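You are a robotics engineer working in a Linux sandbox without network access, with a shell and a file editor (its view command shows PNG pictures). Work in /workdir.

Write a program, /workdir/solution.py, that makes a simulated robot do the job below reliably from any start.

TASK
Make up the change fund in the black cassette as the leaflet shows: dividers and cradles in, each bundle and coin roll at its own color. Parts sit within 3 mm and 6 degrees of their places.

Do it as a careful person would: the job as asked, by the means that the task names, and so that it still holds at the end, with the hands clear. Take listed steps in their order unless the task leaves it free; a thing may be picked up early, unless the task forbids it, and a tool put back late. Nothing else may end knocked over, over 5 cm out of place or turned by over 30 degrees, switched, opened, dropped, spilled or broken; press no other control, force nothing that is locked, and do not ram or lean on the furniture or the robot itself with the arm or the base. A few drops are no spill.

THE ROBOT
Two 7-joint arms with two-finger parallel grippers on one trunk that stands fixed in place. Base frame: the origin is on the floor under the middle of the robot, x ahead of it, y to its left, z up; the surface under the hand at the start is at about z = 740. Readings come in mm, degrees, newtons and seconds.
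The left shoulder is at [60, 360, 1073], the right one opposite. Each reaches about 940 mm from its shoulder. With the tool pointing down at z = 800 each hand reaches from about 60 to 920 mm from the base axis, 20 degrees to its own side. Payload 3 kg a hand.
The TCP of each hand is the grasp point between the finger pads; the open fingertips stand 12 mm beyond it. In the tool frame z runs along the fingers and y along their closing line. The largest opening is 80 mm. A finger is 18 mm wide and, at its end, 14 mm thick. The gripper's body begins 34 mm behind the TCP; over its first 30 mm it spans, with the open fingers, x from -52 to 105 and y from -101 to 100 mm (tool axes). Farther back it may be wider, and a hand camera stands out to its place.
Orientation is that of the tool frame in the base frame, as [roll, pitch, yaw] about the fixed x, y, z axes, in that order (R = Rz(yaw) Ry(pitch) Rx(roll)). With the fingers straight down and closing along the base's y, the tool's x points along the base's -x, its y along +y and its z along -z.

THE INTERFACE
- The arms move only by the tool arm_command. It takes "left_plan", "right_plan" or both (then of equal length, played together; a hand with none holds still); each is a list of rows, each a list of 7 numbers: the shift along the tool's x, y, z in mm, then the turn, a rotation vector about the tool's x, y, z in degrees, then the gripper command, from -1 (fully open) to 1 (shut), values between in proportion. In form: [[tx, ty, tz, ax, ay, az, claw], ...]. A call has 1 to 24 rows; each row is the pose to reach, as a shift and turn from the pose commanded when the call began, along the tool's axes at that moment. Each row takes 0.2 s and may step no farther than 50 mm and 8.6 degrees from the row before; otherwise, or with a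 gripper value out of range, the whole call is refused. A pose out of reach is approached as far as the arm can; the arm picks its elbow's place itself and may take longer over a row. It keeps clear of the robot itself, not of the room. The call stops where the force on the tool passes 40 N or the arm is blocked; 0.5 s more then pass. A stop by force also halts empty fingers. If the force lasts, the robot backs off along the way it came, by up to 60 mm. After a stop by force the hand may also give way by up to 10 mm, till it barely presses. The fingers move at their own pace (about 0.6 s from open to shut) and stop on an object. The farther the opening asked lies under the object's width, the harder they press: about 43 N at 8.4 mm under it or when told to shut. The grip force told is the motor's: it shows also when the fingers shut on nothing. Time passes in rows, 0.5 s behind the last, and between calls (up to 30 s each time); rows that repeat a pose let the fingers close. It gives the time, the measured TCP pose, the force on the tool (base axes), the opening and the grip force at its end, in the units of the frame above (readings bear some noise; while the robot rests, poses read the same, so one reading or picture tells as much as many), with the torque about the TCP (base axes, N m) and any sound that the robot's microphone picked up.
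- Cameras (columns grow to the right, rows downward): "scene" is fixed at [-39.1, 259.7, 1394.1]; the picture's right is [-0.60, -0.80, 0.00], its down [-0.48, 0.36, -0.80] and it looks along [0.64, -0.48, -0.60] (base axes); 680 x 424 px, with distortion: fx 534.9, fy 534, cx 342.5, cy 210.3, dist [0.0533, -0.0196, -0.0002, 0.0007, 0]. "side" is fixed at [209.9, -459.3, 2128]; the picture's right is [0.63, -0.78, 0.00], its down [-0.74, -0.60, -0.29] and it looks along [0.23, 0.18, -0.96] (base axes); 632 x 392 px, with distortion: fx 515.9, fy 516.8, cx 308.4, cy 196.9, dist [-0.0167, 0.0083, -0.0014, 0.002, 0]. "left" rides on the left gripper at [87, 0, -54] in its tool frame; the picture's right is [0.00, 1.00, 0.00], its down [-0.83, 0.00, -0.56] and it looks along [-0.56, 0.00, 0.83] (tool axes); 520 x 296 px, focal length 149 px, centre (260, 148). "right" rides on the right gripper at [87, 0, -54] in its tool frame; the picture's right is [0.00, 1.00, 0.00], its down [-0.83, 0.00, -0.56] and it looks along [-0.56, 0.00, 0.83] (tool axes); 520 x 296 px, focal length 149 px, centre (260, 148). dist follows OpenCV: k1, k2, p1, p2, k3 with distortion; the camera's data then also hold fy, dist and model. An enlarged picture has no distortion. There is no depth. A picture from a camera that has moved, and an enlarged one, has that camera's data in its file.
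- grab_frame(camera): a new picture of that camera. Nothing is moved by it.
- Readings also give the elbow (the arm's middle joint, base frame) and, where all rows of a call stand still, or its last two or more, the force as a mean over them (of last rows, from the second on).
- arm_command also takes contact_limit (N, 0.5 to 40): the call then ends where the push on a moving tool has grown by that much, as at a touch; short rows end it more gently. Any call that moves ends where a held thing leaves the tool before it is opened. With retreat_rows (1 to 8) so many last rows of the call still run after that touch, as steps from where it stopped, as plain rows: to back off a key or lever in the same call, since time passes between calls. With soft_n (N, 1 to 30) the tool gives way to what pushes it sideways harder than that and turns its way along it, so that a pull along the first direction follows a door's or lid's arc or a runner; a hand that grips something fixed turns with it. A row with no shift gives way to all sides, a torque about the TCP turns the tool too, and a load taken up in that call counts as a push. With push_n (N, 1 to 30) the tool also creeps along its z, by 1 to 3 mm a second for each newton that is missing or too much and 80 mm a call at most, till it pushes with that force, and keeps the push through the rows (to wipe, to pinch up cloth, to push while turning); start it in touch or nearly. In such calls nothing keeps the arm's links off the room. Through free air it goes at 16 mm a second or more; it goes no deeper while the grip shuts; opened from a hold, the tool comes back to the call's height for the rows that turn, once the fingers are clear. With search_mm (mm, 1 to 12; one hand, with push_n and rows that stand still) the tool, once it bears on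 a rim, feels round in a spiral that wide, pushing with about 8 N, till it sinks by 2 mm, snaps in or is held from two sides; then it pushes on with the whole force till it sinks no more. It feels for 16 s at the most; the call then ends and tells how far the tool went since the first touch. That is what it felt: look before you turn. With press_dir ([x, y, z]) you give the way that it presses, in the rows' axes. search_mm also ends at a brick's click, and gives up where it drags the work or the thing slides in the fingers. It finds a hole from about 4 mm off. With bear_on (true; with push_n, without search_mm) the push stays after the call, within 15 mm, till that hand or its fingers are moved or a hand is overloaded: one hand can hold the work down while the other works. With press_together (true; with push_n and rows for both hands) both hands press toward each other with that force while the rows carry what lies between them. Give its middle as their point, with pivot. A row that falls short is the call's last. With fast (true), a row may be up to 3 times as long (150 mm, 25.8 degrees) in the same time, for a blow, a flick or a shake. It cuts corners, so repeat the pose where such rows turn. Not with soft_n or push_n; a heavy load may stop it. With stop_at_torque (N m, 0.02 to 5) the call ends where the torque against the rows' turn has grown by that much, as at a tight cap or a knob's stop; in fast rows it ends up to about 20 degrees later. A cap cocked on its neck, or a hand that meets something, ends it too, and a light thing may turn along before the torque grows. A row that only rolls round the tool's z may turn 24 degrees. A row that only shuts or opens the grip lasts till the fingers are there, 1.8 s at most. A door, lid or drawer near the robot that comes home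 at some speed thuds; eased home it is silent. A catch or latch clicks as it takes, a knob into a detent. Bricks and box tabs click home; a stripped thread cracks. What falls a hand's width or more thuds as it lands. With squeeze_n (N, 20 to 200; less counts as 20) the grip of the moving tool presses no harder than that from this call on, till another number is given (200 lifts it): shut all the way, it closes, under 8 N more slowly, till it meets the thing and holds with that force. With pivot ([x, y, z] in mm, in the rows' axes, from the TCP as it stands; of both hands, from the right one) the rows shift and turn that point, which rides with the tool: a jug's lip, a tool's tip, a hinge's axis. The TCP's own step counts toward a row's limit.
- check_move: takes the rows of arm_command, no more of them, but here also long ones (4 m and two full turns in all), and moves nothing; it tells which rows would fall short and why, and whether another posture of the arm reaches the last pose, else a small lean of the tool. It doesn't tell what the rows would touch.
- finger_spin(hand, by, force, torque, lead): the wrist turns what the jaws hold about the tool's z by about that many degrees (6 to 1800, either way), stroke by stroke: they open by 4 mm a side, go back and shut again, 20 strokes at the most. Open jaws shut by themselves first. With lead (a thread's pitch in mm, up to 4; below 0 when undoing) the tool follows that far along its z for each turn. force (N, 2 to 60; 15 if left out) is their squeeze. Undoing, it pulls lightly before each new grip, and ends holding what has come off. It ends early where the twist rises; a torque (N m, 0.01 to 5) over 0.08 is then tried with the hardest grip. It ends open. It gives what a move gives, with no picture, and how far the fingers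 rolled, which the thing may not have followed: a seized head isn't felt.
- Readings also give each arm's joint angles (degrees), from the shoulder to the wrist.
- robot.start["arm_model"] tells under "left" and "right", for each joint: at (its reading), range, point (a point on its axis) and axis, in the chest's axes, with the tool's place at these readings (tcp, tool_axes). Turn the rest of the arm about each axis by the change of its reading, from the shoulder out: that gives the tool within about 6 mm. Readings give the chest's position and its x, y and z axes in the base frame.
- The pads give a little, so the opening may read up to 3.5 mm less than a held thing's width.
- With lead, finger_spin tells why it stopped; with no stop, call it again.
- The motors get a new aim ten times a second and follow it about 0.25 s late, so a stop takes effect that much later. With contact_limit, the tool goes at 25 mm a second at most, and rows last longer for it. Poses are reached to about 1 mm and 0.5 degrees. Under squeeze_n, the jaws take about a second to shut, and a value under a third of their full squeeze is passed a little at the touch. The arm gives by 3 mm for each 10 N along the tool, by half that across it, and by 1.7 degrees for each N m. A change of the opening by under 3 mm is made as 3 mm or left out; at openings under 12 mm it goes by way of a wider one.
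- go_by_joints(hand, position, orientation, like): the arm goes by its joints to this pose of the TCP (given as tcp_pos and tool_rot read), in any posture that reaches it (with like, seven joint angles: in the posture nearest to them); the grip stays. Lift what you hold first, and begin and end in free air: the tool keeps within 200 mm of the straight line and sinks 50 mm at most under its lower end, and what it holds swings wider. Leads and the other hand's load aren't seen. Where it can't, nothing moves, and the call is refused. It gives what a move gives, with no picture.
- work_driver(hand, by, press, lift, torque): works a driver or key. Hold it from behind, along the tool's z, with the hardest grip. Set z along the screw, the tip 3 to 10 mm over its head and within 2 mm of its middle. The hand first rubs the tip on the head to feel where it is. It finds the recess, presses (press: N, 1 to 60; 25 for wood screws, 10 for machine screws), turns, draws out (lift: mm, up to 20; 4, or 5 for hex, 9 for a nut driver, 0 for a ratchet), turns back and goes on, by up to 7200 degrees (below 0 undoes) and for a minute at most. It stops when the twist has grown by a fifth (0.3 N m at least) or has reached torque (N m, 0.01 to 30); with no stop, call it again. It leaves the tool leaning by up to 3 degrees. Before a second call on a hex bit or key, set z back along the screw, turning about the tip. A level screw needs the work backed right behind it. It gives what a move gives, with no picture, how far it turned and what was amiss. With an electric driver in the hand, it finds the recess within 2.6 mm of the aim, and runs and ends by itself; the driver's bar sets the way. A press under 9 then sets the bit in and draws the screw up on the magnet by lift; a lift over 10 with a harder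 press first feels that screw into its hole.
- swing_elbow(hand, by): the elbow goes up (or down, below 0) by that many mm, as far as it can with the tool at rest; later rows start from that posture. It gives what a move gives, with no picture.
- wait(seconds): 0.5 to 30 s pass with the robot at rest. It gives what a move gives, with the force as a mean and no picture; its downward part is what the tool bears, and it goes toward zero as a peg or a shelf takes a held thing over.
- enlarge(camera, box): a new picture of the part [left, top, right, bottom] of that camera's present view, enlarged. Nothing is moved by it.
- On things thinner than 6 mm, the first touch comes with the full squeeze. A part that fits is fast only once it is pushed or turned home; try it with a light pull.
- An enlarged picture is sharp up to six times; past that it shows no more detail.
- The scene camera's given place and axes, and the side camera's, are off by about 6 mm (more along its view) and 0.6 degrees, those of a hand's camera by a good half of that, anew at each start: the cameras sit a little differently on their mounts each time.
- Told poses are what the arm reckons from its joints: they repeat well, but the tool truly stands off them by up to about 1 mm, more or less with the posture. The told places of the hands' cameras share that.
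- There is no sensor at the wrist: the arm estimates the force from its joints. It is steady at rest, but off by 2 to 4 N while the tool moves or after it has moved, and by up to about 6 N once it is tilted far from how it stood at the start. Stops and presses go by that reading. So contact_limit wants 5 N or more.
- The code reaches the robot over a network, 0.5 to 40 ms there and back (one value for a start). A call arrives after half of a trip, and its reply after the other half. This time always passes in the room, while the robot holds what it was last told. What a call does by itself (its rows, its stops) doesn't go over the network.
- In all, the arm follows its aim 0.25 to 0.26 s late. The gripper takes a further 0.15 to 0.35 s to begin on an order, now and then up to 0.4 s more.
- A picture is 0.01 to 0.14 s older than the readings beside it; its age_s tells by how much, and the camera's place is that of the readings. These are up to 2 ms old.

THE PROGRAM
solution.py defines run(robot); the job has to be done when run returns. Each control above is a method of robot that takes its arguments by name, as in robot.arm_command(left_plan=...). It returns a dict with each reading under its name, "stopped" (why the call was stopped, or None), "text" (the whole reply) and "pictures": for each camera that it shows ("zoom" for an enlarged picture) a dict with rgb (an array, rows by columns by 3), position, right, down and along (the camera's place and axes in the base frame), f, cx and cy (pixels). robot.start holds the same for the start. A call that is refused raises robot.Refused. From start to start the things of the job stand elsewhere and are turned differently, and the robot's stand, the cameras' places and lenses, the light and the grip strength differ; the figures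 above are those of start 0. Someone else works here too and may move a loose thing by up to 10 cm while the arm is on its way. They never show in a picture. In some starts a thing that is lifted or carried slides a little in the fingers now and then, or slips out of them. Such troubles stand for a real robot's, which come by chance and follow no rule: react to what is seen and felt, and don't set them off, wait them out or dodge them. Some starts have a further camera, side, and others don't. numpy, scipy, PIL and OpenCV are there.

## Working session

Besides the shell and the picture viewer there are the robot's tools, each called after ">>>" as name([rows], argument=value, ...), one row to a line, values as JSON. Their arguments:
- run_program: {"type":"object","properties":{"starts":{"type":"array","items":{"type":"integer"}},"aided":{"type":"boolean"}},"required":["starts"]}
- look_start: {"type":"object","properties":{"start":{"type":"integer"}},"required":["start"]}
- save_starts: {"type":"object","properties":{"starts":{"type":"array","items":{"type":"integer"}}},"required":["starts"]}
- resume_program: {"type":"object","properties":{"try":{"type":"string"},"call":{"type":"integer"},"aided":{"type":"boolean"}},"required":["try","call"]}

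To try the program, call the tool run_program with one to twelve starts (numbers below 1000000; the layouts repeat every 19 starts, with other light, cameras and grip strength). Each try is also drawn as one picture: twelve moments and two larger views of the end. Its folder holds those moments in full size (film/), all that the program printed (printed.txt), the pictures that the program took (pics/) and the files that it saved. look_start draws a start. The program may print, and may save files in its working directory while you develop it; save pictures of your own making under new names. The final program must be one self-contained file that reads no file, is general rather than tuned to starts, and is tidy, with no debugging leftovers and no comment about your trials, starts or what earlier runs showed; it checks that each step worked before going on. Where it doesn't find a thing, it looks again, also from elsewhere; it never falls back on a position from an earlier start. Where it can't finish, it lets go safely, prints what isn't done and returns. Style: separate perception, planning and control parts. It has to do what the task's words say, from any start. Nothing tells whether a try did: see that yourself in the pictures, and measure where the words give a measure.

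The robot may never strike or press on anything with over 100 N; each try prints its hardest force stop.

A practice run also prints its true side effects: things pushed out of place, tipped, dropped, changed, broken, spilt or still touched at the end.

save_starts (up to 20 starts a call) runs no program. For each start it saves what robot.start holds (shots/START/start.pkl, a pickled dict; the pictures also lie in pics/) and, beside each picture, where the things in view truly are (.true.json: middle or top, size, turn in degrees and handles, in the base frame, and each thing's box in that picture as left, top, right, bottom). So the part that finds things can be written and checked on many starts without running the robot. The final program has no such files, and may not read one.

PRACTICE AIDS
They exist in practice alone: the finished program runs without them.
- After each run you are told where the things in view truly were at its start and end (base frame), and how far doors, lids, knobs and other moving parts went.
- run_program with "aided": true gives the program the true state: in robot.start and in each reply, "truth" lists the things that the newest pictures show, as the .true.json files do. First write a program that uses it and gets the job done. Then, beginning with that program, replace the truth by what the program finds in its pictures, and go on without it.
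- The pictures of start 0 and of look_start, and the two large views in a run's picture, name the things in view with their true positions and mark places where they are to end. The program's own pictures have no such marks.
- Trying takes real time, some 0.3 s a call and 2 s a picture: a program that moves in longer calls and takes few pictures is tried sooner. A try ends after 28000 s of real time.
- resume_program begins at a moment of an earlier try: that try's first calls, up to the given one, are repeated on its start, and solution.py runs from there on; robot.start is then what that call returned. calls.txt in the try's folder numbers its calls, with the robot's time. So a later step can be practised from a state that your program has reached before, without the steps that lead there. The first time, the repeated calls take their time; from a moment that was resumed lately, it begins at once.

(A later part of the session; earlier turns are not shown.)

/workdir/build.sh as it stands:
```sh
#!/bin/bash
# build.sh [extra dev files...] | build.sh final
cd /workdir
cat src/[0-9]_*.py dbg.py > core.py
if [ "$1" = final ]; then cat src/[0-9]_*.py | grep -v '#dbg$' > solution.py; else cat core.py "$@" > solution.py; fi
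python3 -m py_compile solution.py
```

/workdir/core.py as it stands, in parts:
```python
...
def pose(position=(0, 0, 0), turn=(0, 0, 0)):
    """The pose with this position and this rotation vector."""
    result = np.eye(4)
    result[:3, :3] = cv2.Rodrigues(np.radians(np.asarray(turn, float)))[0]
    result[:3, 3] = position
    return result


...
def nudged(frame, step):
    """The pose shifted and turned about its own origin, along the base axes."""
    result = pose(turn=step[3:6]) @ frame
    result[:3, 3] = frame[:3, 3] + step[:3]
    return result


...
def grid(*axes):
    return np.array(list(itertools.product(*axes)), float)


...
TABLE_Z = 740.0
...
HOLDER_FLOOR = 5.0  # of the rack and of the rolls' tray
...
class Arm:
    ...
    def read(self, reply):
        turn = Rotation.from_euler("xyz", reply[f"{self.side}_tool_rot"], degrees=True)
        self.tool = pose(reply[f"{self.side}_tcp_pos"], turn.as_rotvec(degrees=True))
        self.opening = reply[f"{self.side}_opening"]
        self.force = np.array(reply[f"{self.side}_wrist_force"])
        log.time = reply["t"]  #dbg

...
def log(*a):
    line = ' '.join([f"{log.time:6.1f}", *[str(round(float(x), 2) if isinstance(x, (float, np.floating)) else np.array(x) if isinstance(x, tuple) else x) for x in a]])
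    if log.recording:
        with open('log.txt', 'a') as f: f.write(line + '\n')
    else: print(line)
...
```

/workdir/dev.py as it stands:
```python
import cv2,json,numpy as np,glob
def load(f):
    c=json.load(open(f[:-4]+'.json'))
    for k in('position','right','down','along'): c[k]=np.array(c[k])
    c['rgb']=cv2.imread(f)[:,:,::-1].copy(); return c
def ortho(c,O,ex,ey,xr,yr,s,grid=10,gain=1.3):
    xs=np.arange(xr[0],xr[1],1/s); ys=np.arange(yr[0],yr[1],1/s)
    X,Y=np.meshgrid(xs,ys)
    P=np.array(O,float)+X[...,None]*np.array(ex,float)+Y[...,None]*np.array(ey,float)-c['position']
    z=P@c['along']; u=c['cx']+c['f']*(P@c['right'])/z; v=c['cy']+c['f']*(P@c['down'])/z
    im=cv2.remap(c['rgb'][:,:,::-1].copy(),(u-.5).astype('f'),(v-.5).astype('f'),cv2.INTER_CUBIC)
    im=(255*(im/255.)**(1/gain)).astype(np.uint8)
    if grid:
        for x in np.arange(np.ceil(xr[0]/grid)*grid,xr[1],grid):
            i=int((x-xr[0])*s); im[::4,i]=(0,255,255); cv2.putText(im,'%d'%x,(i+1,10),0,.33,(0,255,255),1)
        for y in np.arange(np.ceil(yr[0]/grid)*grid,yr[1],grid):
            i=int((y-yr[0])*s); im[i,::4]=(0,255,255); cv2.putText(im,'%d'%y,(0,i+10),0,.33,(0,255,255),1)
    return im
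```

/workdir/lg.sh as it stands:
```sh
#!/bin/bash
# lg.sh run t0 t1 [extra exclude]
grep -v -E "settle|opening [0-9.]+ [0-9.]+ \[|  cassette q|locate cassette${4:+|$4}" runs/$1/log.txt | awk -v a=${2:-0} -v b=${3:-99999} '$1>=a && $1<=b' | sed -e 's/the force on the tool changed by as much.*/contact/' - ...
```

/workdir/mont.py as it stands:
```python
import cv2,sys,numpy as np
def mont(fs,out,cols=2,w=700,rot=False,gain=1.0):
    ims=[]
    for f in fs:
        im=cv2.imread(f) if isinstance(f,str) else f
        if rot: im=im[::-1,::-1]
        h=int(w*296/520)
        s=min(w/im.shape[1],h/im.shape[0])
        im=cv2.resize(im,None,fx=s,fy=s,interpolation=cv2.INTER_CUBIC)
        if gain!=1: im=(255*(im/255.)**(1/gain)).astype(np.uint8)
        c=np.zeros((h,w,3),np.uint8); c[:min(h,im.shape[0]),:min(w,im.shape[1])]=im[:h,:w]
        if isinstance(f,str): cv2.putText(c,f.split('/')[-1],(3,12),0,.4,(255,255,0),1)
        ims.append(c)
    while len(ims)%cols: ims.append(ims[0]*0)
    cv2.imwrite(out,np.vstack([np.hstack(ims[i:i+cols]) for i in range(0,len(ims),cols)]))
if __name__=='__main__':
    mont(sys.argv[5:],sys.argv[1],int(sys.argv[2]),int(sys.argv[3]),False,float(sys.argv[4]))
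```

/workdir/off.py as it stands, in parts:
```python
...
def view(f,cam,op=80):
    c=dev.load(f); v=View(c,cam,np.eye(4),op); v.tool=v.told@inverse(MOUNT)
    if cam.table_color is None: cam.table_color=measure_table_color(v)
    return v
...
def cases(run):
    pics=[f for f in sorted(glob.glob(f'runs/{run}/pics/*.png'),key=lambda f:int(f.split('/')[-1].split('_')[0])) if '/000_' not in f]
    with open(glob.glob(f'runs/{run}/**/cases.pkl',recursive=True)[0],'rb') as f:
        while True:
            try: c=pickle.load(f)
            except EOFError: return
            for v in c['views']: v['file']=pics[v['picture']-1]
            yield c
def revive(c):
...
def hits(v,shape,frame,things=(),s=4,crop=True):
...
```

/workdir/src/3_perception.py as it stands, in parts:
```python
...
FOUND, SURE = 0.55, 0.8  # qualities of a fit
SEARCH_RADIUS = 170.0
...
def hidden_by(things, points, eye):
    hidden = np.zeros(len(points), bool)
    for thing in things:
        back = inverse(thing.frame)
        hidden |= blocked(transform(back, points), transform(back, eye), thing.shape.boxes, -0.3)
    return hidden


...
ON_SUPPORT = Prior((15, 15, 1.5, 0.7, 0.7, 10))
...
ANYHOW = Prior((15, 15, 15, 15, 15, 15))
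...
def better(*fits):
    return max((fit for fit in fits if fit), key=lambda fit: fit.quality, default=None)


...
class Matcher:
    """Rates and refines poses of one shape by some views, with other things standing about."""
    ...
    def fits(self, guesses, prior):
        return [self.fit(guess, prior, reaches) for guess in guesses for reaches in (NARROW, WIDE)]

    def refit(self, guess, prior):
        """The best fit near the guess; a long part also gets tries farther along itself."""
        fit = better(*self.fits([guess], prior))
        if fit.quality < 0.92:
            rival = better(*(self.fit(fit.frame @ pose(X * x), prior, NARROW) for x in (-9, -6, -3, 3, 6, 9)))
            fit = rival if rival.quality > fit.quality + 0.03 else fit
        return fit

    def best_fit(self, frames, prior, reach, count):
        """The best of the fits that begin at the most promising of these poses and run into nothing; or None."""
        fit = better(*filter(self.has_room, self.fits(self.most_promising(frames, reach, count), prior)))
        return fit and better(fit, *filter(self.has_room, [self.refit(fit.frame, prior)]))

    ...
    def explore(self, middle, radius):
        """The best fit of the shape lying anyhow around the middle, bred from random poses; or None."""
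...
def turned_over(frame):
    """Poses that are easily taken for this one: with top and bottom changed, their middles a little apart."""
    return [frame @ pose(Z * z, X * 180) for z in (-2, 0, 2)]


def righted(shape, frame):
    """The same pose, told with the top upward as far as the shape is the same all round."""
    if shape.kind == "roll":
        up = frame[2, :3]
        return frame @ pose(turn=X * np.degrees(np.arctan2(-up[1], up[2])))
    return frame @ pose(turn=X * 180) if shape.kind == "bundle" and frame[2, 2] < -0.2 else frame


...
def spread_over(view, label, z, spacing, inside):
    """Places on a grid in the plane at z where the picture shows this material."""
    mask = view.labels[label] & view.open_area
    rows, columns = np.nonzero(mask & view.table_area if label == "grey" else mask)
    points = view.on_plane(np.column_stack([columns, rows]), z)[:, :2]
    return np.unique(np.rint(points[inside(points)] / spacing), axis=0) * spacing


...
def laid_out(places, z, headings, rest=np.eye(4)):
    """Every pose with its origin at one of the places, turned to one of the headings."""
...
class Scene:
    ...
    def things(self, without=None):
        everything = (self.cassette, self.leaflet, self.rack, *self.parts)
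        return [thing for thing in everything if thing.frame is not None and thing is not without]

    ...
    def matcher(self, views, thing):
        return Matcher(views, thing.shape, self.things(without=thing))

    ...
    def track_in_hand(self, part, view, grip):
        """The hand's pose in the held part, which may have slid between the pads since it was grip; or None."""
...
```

View /workdir/v/a.png

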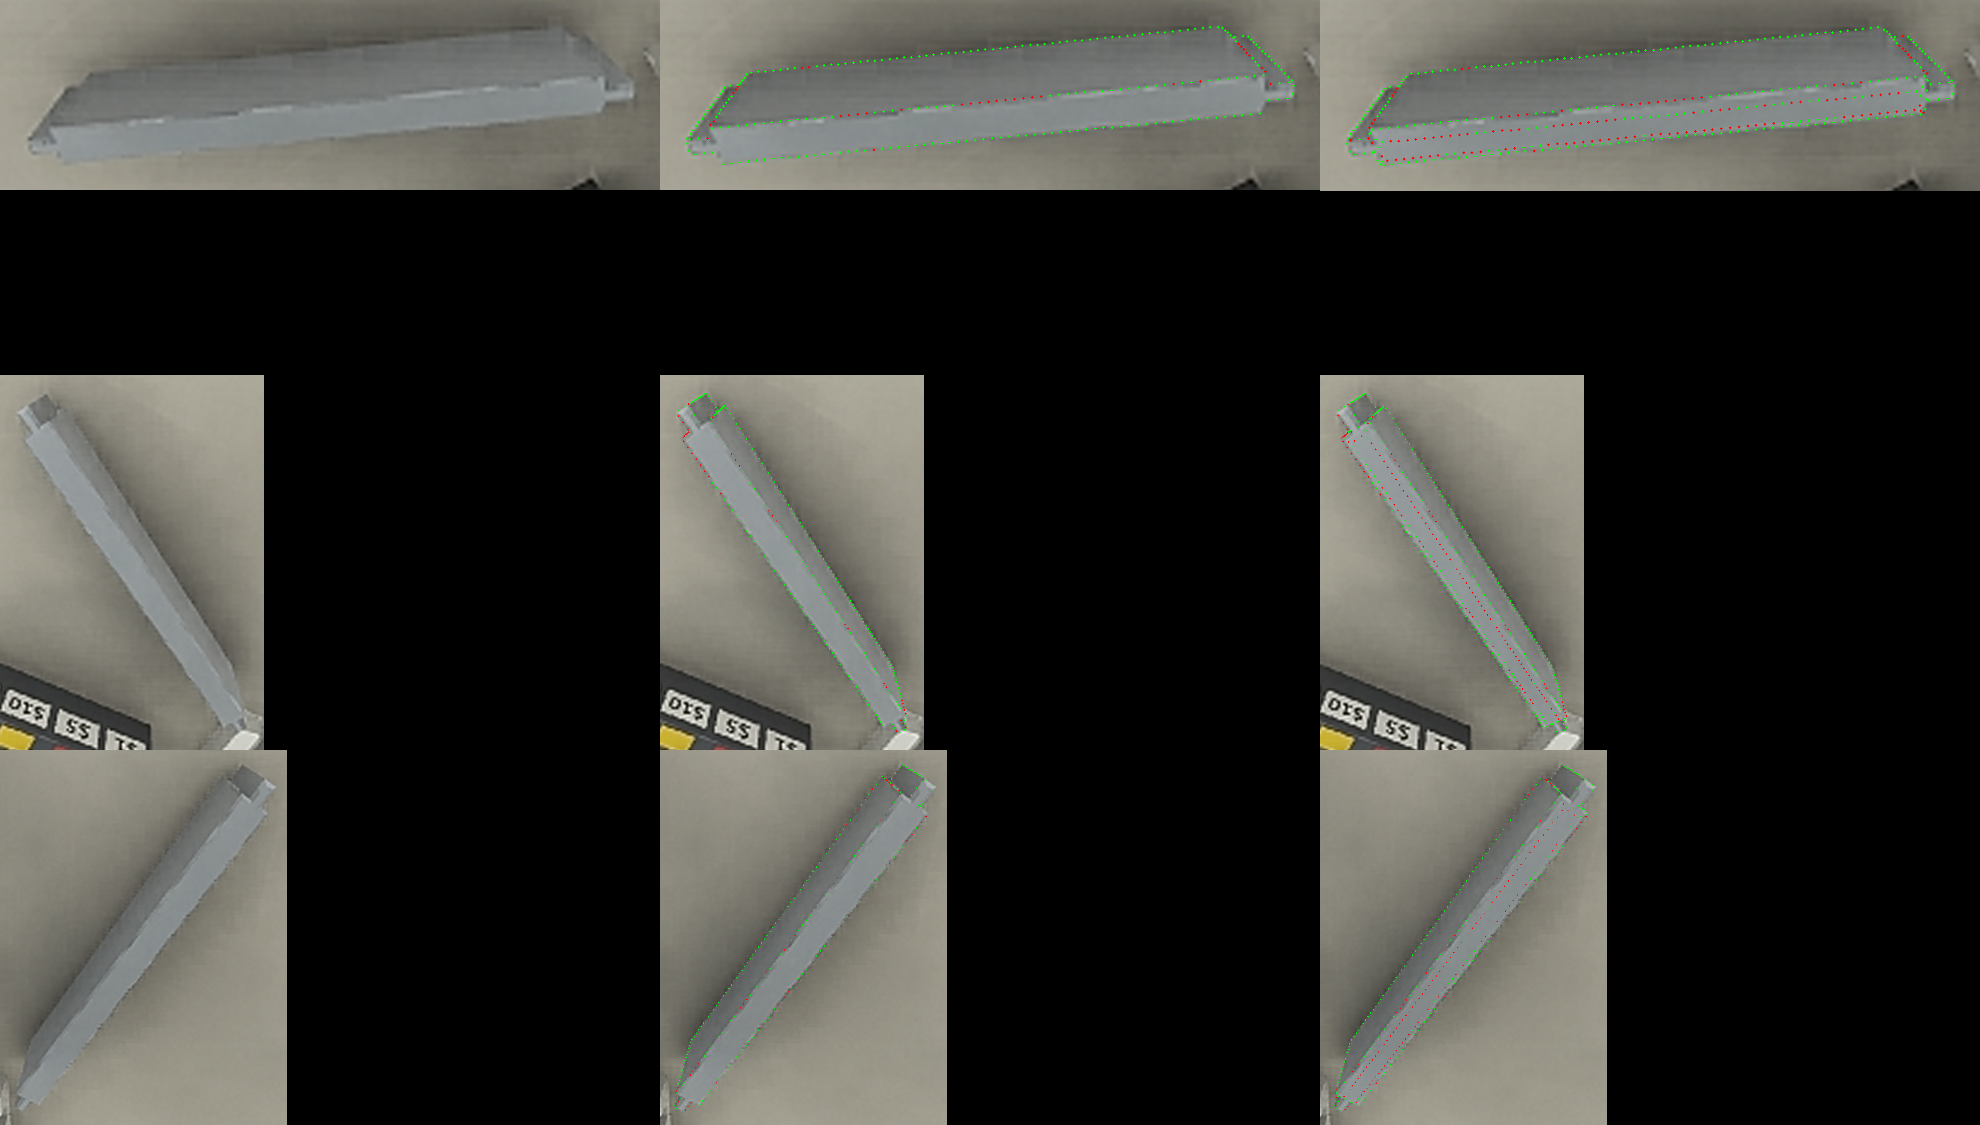

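```bash
cd /workdir; cat > ed.py <<'E'
class Ed:
    def __init__(s,p): s.p=p if '/' in p else [f for f in __import__('glob').glob('src/*.py') if p in f][0]; s.s=open(s.p).read()
    def __call__(s,a,b,n=1):
        assert s.s.count(a)==n,(s.s.count(a),a)
        s.s=s.s.replace(a,b); open(s.p,'w').write(s.s)
    def block(s,start,end,b):
        assert s.s.count(start)==1,(s.s.count(start),start)
        i=s.s.index(start); j=s.s.index(end,i+len(start)) if end else len(s.s)
        s.s=s.s[:i]+b+s.s[j:]; open(s.p,'w').write(s.s)
E
python3 - <<'E'
from ed import Ed
r=Ed('perception')
r("hits.sum() - 0.4 * (tried - hits).sum()","hits.sum() - 0.8 * (tried - hits).sum()")
r("# their number, less a little for the others","# their number, against that of the others")
r('''        return fit and better(fit, *filter(self.has_room, self.fits(turned_over(fit.frame), ANYHOW)))
''','''        return fit and self.right_way_up(fit)

    def right_way_up(self, fit):
        """Top and bottom have nearly the same outline; of the two, this gives the one that explains more edges."""
        rivals = [fit.frame @ pose(Z * z, X * 180) for z in (-2, 0, 2) if self.shape.kind in ("divider", "cradle")]
        return max([fit, *filter(self.has_room, self.fits(rivals, ANYHOW))], key=lambda fit: fit.evidence)
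''')
r.block("def turned_over(frame):","def righted(","")
r('''    def matcher(self, views, thing):
        return Matcher(views, thing.shape, self.things(without=thing))''','''    def matcher(self, views, thing, apart=False):
        return Matcher(views, thing.shape, self.things(without=thing), apart)''')
r("shape, matcher = part.shape, self.matcher([view], part)","shape, matcher = part.shape, self.matcher([view], part, apart=True)")
r('''        for floor in {"cradle": (0,), "roll": (HOLDER_FLOOR, 0)}.get(shape.kind, (HOLDER_FLOOR,)):
            top = TABLE_Z + floor + shape.size[2]
            places = spread_over(view, shape.look, top - (8 if shape.kind == "cradle" else 1), 3, on_table)
            middles = np.column_stack([places, np.full(len(places), top - 4)])
            free = ~hidden_by(matcher.things, middles, view.eye)
            frames = laid_out(places[free], top - shape.size[2] / 2, np.arange(-90, 90, 400 / shape.size[0]))
            fits.append(matcher.best_fit(frames, ON_SUPPORT, 5, 6))
''','''        top = TABLE_Z + (0 if shape.kind == "cradle" else HOLDER_FLOOR) + shape.size[2]
        places = spread_over(view, shape.look, top - (8 if shape.kind == "cradle" else 1), 3, on_table)
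        free = ~hidden_by(matcher.things, np.column_stack([places, np.full(len(places), top - 4)]), view.eye)
        frames = laid_out(places[free], top - shape.size[2] / 2, np.arange(-90, 90, 400 / shape.size[0]))
        fits.append(matcher.best_fit(frames, ON_SUPPORT, 5, 6))
''')
r('''        fit = matcher.refit(part.frame, prior)
        log("  track",''','''        fit = matcher.refit(part.frame, prior)
        if fit.quality < SURE:
            steps = grid(*2 * [np.arange(-15, 16, 2.5)], *3 * [[0]], np.arange(-8, 9, 2))
            fit = favored(fit, matcher.best_fit(np.array([nudged(part.frame, step) for step in steps]), prior, 3, 4))
        log("  track",''')
r('''def is_found(fit):''','''def favored(expected, rival):
    """The expected fit, unless its rival is clearly better."""
    return rival if rival and rival.quality > max(expected.quality + 0.1, FOUND + 0.1) else expected


def is_found(fit):''')
r("fit = better(fit, matcher.best_fit(frames, prior, 3, 6))","fit = favored(fit, matcher.best_fit(frames, prior, 3, 6))")
r('''                matcher = self.matcher(views, part)
                fit = matcher.explore(middle, SEARCH_RADIUS)
''','''                matcher = self.matcher(views, part)
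                fit = self.matcher(views, part, apart=True).explore(middle, SEARCH_RADIUS)
                if fit is None or fit.quality < SURE:
                    fit = better(fit, matcher.explore(middle, SEARCH_RADIUS))
''')
E
./build.sh; cat > t3.py <<'E'
from off import *
import sys
for run in ('013_start0','013_start8','013_start15'):
  for c in cases(run):
    if c['tag']=='hand':
        V,sc,p=revive(c); log.time=c['t']; print(str(p).ljust(14),c['extra'][:3,3].round(),end='')
        sc.track_in_hand(p,V[0],c['extra'])
E
time python3 t3.py | sed -e 's/ s=[0-9.]*//' -e 's/e=[-0-9]* \[[^]]*\]//' -e 's/  */ /g'| cut -c1-130
```

```text
divider [ 0. 0. 21.] 82.2 in hand q=0.97 c=1.00 [-0.27 0.41 -0.3 0.18 0.15 -0.05]
divider [-0. -0. 21.] 91.3 in hand q=0.95 c=0.90 [ 0.37 -0.07 2.65 0.02 0.26 0.03]
divider [-0. 0. 21.] 116.0 in hand q=0.97 c=1.00 [-0. -0.08 -0.01 -0.16 0.63 0.11]
divider [ 63. 0. -19.] 165.9 in hand q=0.44 c=1.00 [-3. 0.92 0.58 0.02 -0.38 -0.14]
 165.9 slid q=0.44 c=1.00 [-3. 0.92 0.58 0.02 -0.38 -0.14]
divider [ 63. 0. -19.] 177.1 in hand q=0.52 c=1.00 [-7.69 0.91 1.78 0.04 -8.14 -0.35]
 177.1 slid q=0.52 c=1.00 [-7.69 0.91 1.78 0.04 -8.14 -0.35]
divider [-0. -0. 21.] 212.1 in hand q=0.64 c=1.00 [-1.31 0.07 1.1 -0.02 -0.97 0.29]
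 212.1 slid q=0.64 c=1.00 [-1.31 0.07 1.1 -0.02 -0.97 0.29]
divider [ 1. -0. 22.] 220.8 in hand q=0.65 c=1.00 [-0.48 0.23 0.63 0.02 0.16 0.18]
 220.8 slid q=0.65 c=1.00 [-0.48 0.23 0.63 0.02 0.16 0.18]
divider [-3. 0. 19.] 231.7 in hand q=0.58 c=1.00 [ 3.41 -1.23 -7.31 -0.06 -2.35 0.51]
 231.7 slid q=0.58 c=1.00 [ 3.41 -1.23 -7.31 -0.06 -2.35 0.51]
divider [-3. 0. 19.] 241.7 in hand q=0.55 c=1.00 [ 0.72 0. -3.22 -0.01 0.07 0.28]
 241.7 slid q=0.55 c=1.00 [ 0.72 0. -3.22 -0.01 0.07 0.28]
divider [-4. 0. 16.] 249.1 in hand q=0.70 c=0.88 [ 0.57 -0.53 -6.32 -0.03 -0.12 0.56]
 249.1 slid q=0.70 c=0.88 [ 0.57 -0.53 -6.32 -0.03 -0.12 0.56]
orange cradle [35. 0. -9.] 569.5 in hand q=0.73 c=0.90 [ 0.14 -0.59 -1.4 -0.02 0.9 0.73]
 569.5 slid q=0.73 c=0.90 [ 0.14 -0.59 -1.4 -0.02 0.9 0.73]
orange cradle [ 35. -2. -20.] 577.5 in hand q=0.74 c=0.91 [ 0.72 -1.68 -2.13 -0. -0.95 -0.15]
 577.5 slid q=0.74 c=0.91 [ 0.72 -1.68 -2.13 -0. -0.95 -0.15]
orange cradle [-27. 0. 11.] 612.0 in hand q=0.32 c=1.00 [ 0.2 -0.44 0.04 -0.06 -0.32 0.36]
 612.0 slid q=0.32 c=1.00 [ 0.2 -0.44 0.04 -0.06 -0.32 0.36]
orange cradle [ 35. -0. -11.] 650.2 in hand q=0.90 c=0.78 [ 0.41 0.05 -0.69 -0. 0.1 -0.03]
orange cradle [ 34. -0. -10.] 665.0 in hand q=0.81 c=0.83 [ 0.64 0.5 -0.2 -0. 0.55 -0.12]
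orange cradle [27. -0. 11.] 736.2 in hand q=0.92 c=1.00 [ 0.26 0.41 -0.08 0. 0.36 0.07]
green cradle [26. 0. 11.] 759.1 in hand q=0.93 c=1.00 [ 0.14 -0.12 -0.08 0.01 -0.18 -0.62]
blue cradle [27. 0. 10.] 778.7 in hand q=0.93 c=1.00 [-0.27 0.31 0.35 0.03 0.27 -0.44]
red cradle [27. 0. 10.] 800.6 in hand q=0.93 c=1.00 [ 0.28 0.03 -0.53 -0.01 -0.04 -0.52]
orange roll [-0. -0. 5.] 823.4 in hand q=0.74 c=0.99 [ 3.5 0.04 -6.02 -0. 1.5 0.09]
 823.4 slid q=0.86 c=0.99 [ 4.79 0.06 -5.91 -0. 0.48 0. ]
orange roll [-0. -0. 5.] 829.8 in hand q=0.76 c=0.99 [ 3.62 0.13 -6.3 -0. 1.56 0.17]
 829.8 slid q=0.76 c=0.99 [ 3.62 0.13 -6.3 -0. 1.56 0.17]
green roll [ 0. -0. 8.] 873.3 in hand q=0.53 c=0.92 [ 0.42 0.1 -0.24 0. -2.26 -0.17]
 873.3 slid q=0.53 c=0.92 [ 0.42 0.1 -0.24 0. -2.26 -0.17]
blue roll [0. 0. 3.] 916.7 in hand q=0.69 c=1.00 [-0.15 0.12 -0.48 -0. -0.87 0.43]
 916.7 slid q=0.69 c=1.00 [-0.15 0.12 -0.48 -0. -0.87 0.43]
red roll [1. 0. 5.] 959.6 in hand q=0.66 c=1.00 [ 0.38 -0.12 -1.03 -0. 0.25 -0.24]
 959.6 slid q=0.66 c=1.00 [ 0.38 -0.12 -1.03 -0. 0.25 -0.24]
blue bundle [-1. 0. 29.]1033.6 in hand q=0.61 c=0.70 [ 1.8 -0.45 -4.74 0.02 0.26 -0.16]
1033.6 slid q=0.90 c=0.91 [14.05 0.42 -0.7 0.02 -7.38 -0.01]
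red bundle [ 0. -0. 28.]1064.4 in hand q=0.97 c=1.00 [-0.1 -0.05 0.06 -0.16 -0.26 0.15]
yellow bundle [ 0. -0. 29.]1087.2 in hand q=0.83 c=1.00 [11.35 -0. 0.64 -0.02 -1.83 0.05]
yellow bundle [12. 0. 29.]1096.8 in hand q=0.88 c=1.00 [ 0.28 0.2 0.3 0.01 -3.54 -0.02]
yellow bundle [13. -0. 29.]1106.5 in hand q=0.91 c=1.00 [-0.27 0.32 1.84 0.01 2.28 0.05]
yellow bundle [12. -0. 31.]1116.3 in hand q=0.88 c=1.00 [ 0.45 0.18 -0.66 0.01 -1.36 -0. ]
yellow bundle [13. -0. 30.]1125.4 in hand q=0.88 c=1.00 [-0.58 0.18 1.15 0.01 1.4 0.02]
yellow bundle [-0. 0. 29.]1176.5 in hand q=0.92 c=1.00 [-0.33 -0.11 0.36 -0.23 -0.19 0.21]
purple bundle [-20. 0. 29.]1202.2 in hand q=0.96 c=0.93 [-0.32 0.38 2.36 0.01 5.27 -0.05]
divider [-45. -0. 21.] 87.9 in hand q=0.94 c=1.00 [ 0.19 0.52 -1.06 -0.06 -0.32 -0.02]
divider [-45. -1. 20.] 94.5 in hand q=0.95 c=1.00 [ 0.44 0.33 0.2 -0.12 -1.56 0.23]
divider [-20. -0. 21.] 116.2 in hand q=0.89 c=1.00 [ 0.5 0.7 -1.07 0.34 0.03 0.04]
divider [63. -0. 20.] 176.3 in hand q=0.66 c=0.88 [ 1.69 0.42 -0.53 0.11 -0.42 -0.03]
 176.3 slid q=0.66 c=0.88 [ 1.69 0.42 -0.53 0.11 -0.42 -0.03]
divider [-64. 0. 21.] 224.7 in hand q=0.95 c=1.00 [ 0.73 0.35 -0.94 0.14 -0.04 0.19]
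divider [-63. -0. 20.] 230.6 in hand q=0.95 c=1.00 [-0.12 0.43 0.5 -0.13 -2.59 0.39]
orange cradle [26. -0. 11.] 260.1 in hand q=0.84 c=1.00 [ 0.22 -0.03 -0.22 0. -0.22 0.3 ]
green cradle [27. -0. 10.] 283.2 in hand q=0.85 c=0.91 [ 0.48 -0.03 -0.02 0.04 0.12 -0.12]
blue cradle [27. -0. 11.] 301.4 in hand q=0.88 c=1.00 [-0.66 0.07 -0.09 0.03 0.6 0.42]
orange roll [ 0. -0. 2.] 353.1 in hand q=0.71 c=0.98 [ 0.89 0.04 -0.68 0. 0.15 0.05]
 353.1 slid q=0.71 c=0.98 [ 0.89 0.04 -0.68 0. 0.15 0.05]
green roll [ 1. -0. 4.] 414.4 in hand q=0.54 c=0.90 [ 0.43 -0.29 -1.07 -0. 0.35 -0.13]
 414.4 slid q=0.54 c=0.90 [ 0.43 -0.29 -1.07 -0. 0.35 -0.13]
green roll [-0. 0. 5.] 449.6 in hand q=0.53 c=0.93 [-0.41 -0.13 0.24 0. -0.3 -0.02]
 449.6 slid q=0.53 c=0.93 [-0.41 -0.13 0.24 0. -0.3 -0.02]
blue roll [ 0. -0. 4.] 493.4 in hand q=0.72 c=0.94 [ 1.39 0.05 -1.21 0. 0.45 0.02]
 493.4 slid q=0.72 c=0.94 [ 1.39 0.05 -1.21 0. 0.45 0.02]
red roll [-0. 0. 5.] 513.4 in hand q=0.65 c=0.94 [ 1.43 0.02 -1.1 -0. 0.56 0.01]
 513.4 slid q=0.65 c=0.94 [ 1.43 0.02 -1.1 -0. 0.56 0.01]
blue bundle [ 0. 0. 29.] 557.3 in hand q=0.96 c=1.00 [ 0.45 0.14 0.08 0.11 -0.07 0.22]
red bundle [-20. 0. 29.] 582.9 in hand q=0.98 c=1.00 [ 0.02 0.27 -0.27 0.11 0.15 0.09]
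yellow bundle [-45. 0. 29.] 608.5 in hand q=0.93 c=1.00 [ 0.35 0.2 0.41 0.11 -0.03 0.07]
purple bundle [-63. 0. 28.] 634.6 in hand q=0.73 c=1.00 [-3.41 0.34 1.45 0.09 -0.32 -0.07]
 634.6 slid q=0.90 c=0.98 [-3.01 0.11 -2.55 0.02 5.71 0.32]
purple bundle [-66. -0. 25.] 644.8 in hand q=0.95 c=1.00 [-2.39 0.43 1.06 0.02 -1.42 0.29]
divider [-20. -0. 21.] 84.9 in hand q=0.92 c=1.00 [-0.06 -0.42 0.87 -0.07 3.53 -0.02]
divider [-0. -0. 21.] 108.3 in hand q=0.98 c=1.00 [ 0.16 -0.12 -0.8 -0.08 0.5 -0.13]
divider [ 0. -0. 21.] 131.2 in hand q=0.97 c=1.00 [ 0.52 -0.37 -1.66 0.1 1.13 0.07]
orange cradle [-27. 0. 10.] 153.3 in hand q=0.91 c=1.00 [ 0.08 -0.16 -0.91 0.02 1.01 0.15]
green cradle [-27. -0. 10.] 174.9 in hand q=0.91 c=1.00 [ 0.37 -0.09 -0.81 0.01 2.91 -0.01]
blue cradle [27. -0. 10.] 194.9 in hand q=0.95 c=1.00 [ 0.29 -0.17 -0.01 -0. -0.04 0.27]
red cradle [27. -0. 10.] 216.2 in hand q=0.88 c=1.00 [ 0.41 -0.26 -0.58 0.05 -0.11 0.52]
orange roll [-1. -0. 8.] 237.0 in hand q=0.72 c=1.00 [ 3.13 0.42 -4.86 -0.05 -0.86 -0.51]
 237.0 slid q=0.72 c=1.00 [ 3.13 0.42 -4.86 -0.05 -0.86 -0.51]
orange roll [-9. -0. 5.] 242.6 in hand q=0.80 c=1.00 [-4.07 -0.49 1.39 0.02 0.82 0.17]
orange roll [ 0. -0. 5.] 281.3 in hand q=0.63 c=1.00 [ 1.03 -0.04 -0.58 0. 0.34 -0.02]
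 281.3 slid q=0.63 c=1.00 [ 1.03 -0.04 -0.58 0. 0.34 -0.02]
green roll [ 0. -0. 6.] 458.2 in hand q=0.55 c=0.72 [ 8.57 -0.2 -0.87 -0. -0.31 -0.04]
 458.2 slid q=0.55 c=0.72 [ 8.57 -0.2 -0.87 -0. -0.31 -0.04]
red roll [0. 0. 5.] 851.7 in hand q=0.67 c=1.00 [ 0.05 -0.2 -0.19 -0. -0.15 -0. ]
 851.7 slid q=0.67 c=1.00 [ 0.05 -0.2 -0.19 -0. -0.15 -0. ]
blue bundle [-64. -0. 30.] 902.0 in hand q=0.72 c=1.00 [ 0.07 0.29 -1.24 0.04 0.61 -0.12]
 902.0 slid q=0.72 c=1.00 [ 0.07 0.29 -1.24 0.04 0.61 -0.12]
blue bundle [64. -8. -0.] 947.9 in hand q=0.99 c=1.00 [-0.71 0.12 0.47 0.01 0.33 -0.08]
blue bundle [65. -8. 0.] 952.2 in hand q=0.93 c=1.00 [-0.27 -0.16 -0.08 0.02 -0.25 -0.03]
blue bundle [ 1. -0. 30.] 971.4 in hand q=0.92 c=1.00 [ 0.05 -0.5 -0.31 -0.02 -0.17 0.01]
red bundle [-64. 0. 29.] 998.8 in hand q=0.55 c=1.00 [ 0.44 0.14 -0.31 -0.03 0.05 0.12]
 998.8 slid q=0.55 c=1.00 [ 0.44 0.14 -0.31 -0.03 0.05 0.12]
yellow bundle [-20. -0. 29.]1023.8 in hand q=0.96 c=1.00 [-0.2 -0.65 -0.64 -0.29 0.42 0.03]
purple bundle [-45. 0. 30.]1050.2 in hand q=0.83 c=1.00 [-0.04 -0.09 0.13 0.14 3.1 0. ]
purple bundle [-0. 0. 28.]1090.3 in hand q=0.97 c=1.00 [ 0.55 -0.25 0.13 0.12 0.26 -0.14]
real	0m15.552s
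user	0m18.011s
sys	0m0.401s
```

```bash
cd /workdir; W=170 ./lg.sh 013_start0 1020 1215 "FINAL|None|survey"; cat > t3.py <<'E'
from off import *
ims=[]
for c in cases('013_start0'):
    if c['tag']=='hand' and round(c['t'],1) in (1033.6,1087.2,1096.8,1106.5,823.4,1202.2):
        V,sc,p=revive(c); sc.track_in_hand(p,V[0],c['extra']); ims.append(np.hstack([i[:800,740:1340] for i in hits(V[0],p.shape,p.frame,(),4,False)]))
mont(ims,'v/a.png',2,1000)
E
python3 t3.py >/dev/null
```

```text
1024.4 track blue bundle q=0.74 s=0.79 c=0.73 [-0. 1.3 -0.6 1.2 -0.7 1.3]
1033.6 in hand q=0.68 s=0.76 c=0.70 [622.9 -111.3 856.2 -0. 0.2 -0.1] [1.69 -0.55 -4.42 0.01 0.4 -0.08]
1033.6 slid q=0.90 s=0.90 c=1.00 [613.6 -110.5 847.9 -0. -2.5 -0.4] [12.35 0.18 3.89 0.01 -2.32 0.2 ]
1039.8 sunk [0.43 -0.52 0.78 -0.2 -0.49 0.04]
1043.7 track blue bundle q=0.98 s=0.98 c=1.00 [-0.3 -0.7 -0.6 -0. 0.5 0.1]
1043.7 result blue bundle [1.07 0.26]
1043.7 == red bundle
1043.7 pick left [0. 0. 29.] [0. 0. -1.] cost 0.0 opening 22.8
1048.1 track red bundle q=0.73 s=0.74 c=0.79 [-6.6 0.4 2. 1.1 2.4 1. ]
1048.1 pick left [0. 0. 29.] [0. 0. -1.] cost 0.0 opening 22.8
1051.8 track red bundle q=0.88 s=0.88 c=1.00 [-8.1 0.9 -0.3 1.6 -1.2 -0.1]
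1051.8 pick left [0. 0. 29.] [0. 0. -1.] cost 0.0 opening 22.8
1054.0 track red bundle q=0.98 s=0.98 c=1.00 [1.2 -1.3 -0.7 -2.9 -1.2 0.3]
1064.4 in hand q=0.97 s=0.97 c=1.00 [624.3 -139.5 866.1 0.1 -0.1 -0. ] [-0.08 -0.01 0.07 -0.16 -0.2 0.12]
1070.3 sunk [0.3 0.78 0.13 0.1 0.02 -0.07]
1074.2 track red bundle q=0.93 s=0.93 c=1.00 [-0.7 0.1 0.3 -0.2 0.2 -0. ]
1074.2 result red bundle [0.78 0.27]
1074.2 == yellow bundle
1074.2 pick left [0. 0. 29.] [0. 0. -1.] cost 0.0 opening 26.8
1077.9 track yellow bundle q=0.71 s=0.76 c=0.73 [-0.2 1.4 0.5 1.4 1.2 1.2]
1087.2 in hand q=0.92 s=0.92 c=1.00 [613.5 -168.4 860.5 -0.1 -1.7 -0.5] [11.79 -0. 0.37 -0.03 -1.58 0.06]
1093.4 stop: row 20 (left hand): contact
1093.4 sunk [-0.22 0.56 3.64 -0.32 0.45 -0.06]
1096.8 in hand q=0.88 s=0.88 c=1.00 [625.5 -169.1 860. -0. -3.2 -0.1] [0.27 0.2 0.39 0.01 -3.39 -0.01]
1106.5 in hand q=0.93 s=0.93 c=1.00 [625.3 -169.5 859.5 -0.1 2.5 -179.9] [-0.26 0.31 1.88 0.01 2.36 0.05]
1116.3 in hand q=0.83 s=0.83 c=1.00 [625.6 -169.6 861.5 -0. -1.9 -0.3] [0.48 0.18 -0.92 0.01 -1.62 -0. ]
1125.4 in hand q=0.89 s=0.89 c=1.00 [625.4 -168.7 859.1 0.2 1.7 179.9] [-0.59 0.2 1.38 0.01 1.68 0. ]
1125.4 SETBACK it did not go in
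1125.4 set down [460. -90. 804.46]
1134.0 stop: row 5 (left hand): contact
1152.6 explored yellow bundle q=0.85 s=0.85 c=1.00 [450.1 -76.7 781.5 176.8 5.6 119.3]
1152.6 pick left [0. 0. 29.] [-0. 0. -1.] cost 0.0 opening 26.8
1167.0 track yellow bundle q=0.89 s=0.89 c=1.00 [1.2 -0.9 0.2 -0.4 0.3 0.1]
1176.5 in hand q=0.92 s=0.92 c=1.00 [625.4 -169.1 861.1 -0.4 0.3 179.4] [-0.31 -0.1 0.34 -0.23 -0.13 0.2 ]
1182.4 sunk [0.61 -0.42 0.32 -0.04 -0.06 -0.03]
1186.1 track yellow bundle q=0.96 s=0.96 c=1.00 [-0.7 0.6 0.2 0. 0.2 0. ]
1186.1 result yellow bundle [0.43 0.18]
1186.1 == purple bundle
1186.1 pick left [-20. 0. 29.] [0. 0. -1.] cost 0.3 opening 26.8
1190.6 track purple bundle q=0.99 s=0.99 c=1.00 [-12.5 0.7 -0.5 -0.6 0.1 1.4]
1190.6 pick left [-20. 0. 29.] [0. 0. -1.] cost 0.3 opening 26.8
1192.8 track purple bundle q=0.98 s=0.98 c=1.00 [0.1 0. -0.1 0. 0. -0. ]
1202.2 in hand q=1.00 s=1.00 c=1.00 [621.7 -197.9 854.5 -0.2 6.6 -0.1] [0.22 0.35 4.3 0.02 6.39 -0.01]
1208.2 sunk [0.95 -0.01 0.45 0.01 -0.07 0.02]
1212.3 track purple bundle q=0.98 s=0.98 c=1.00 [0.8 -0.5 -0.2 0.1 -0.6 -0.1]
1212.3 result purple bundle [1.66 0.63]
```

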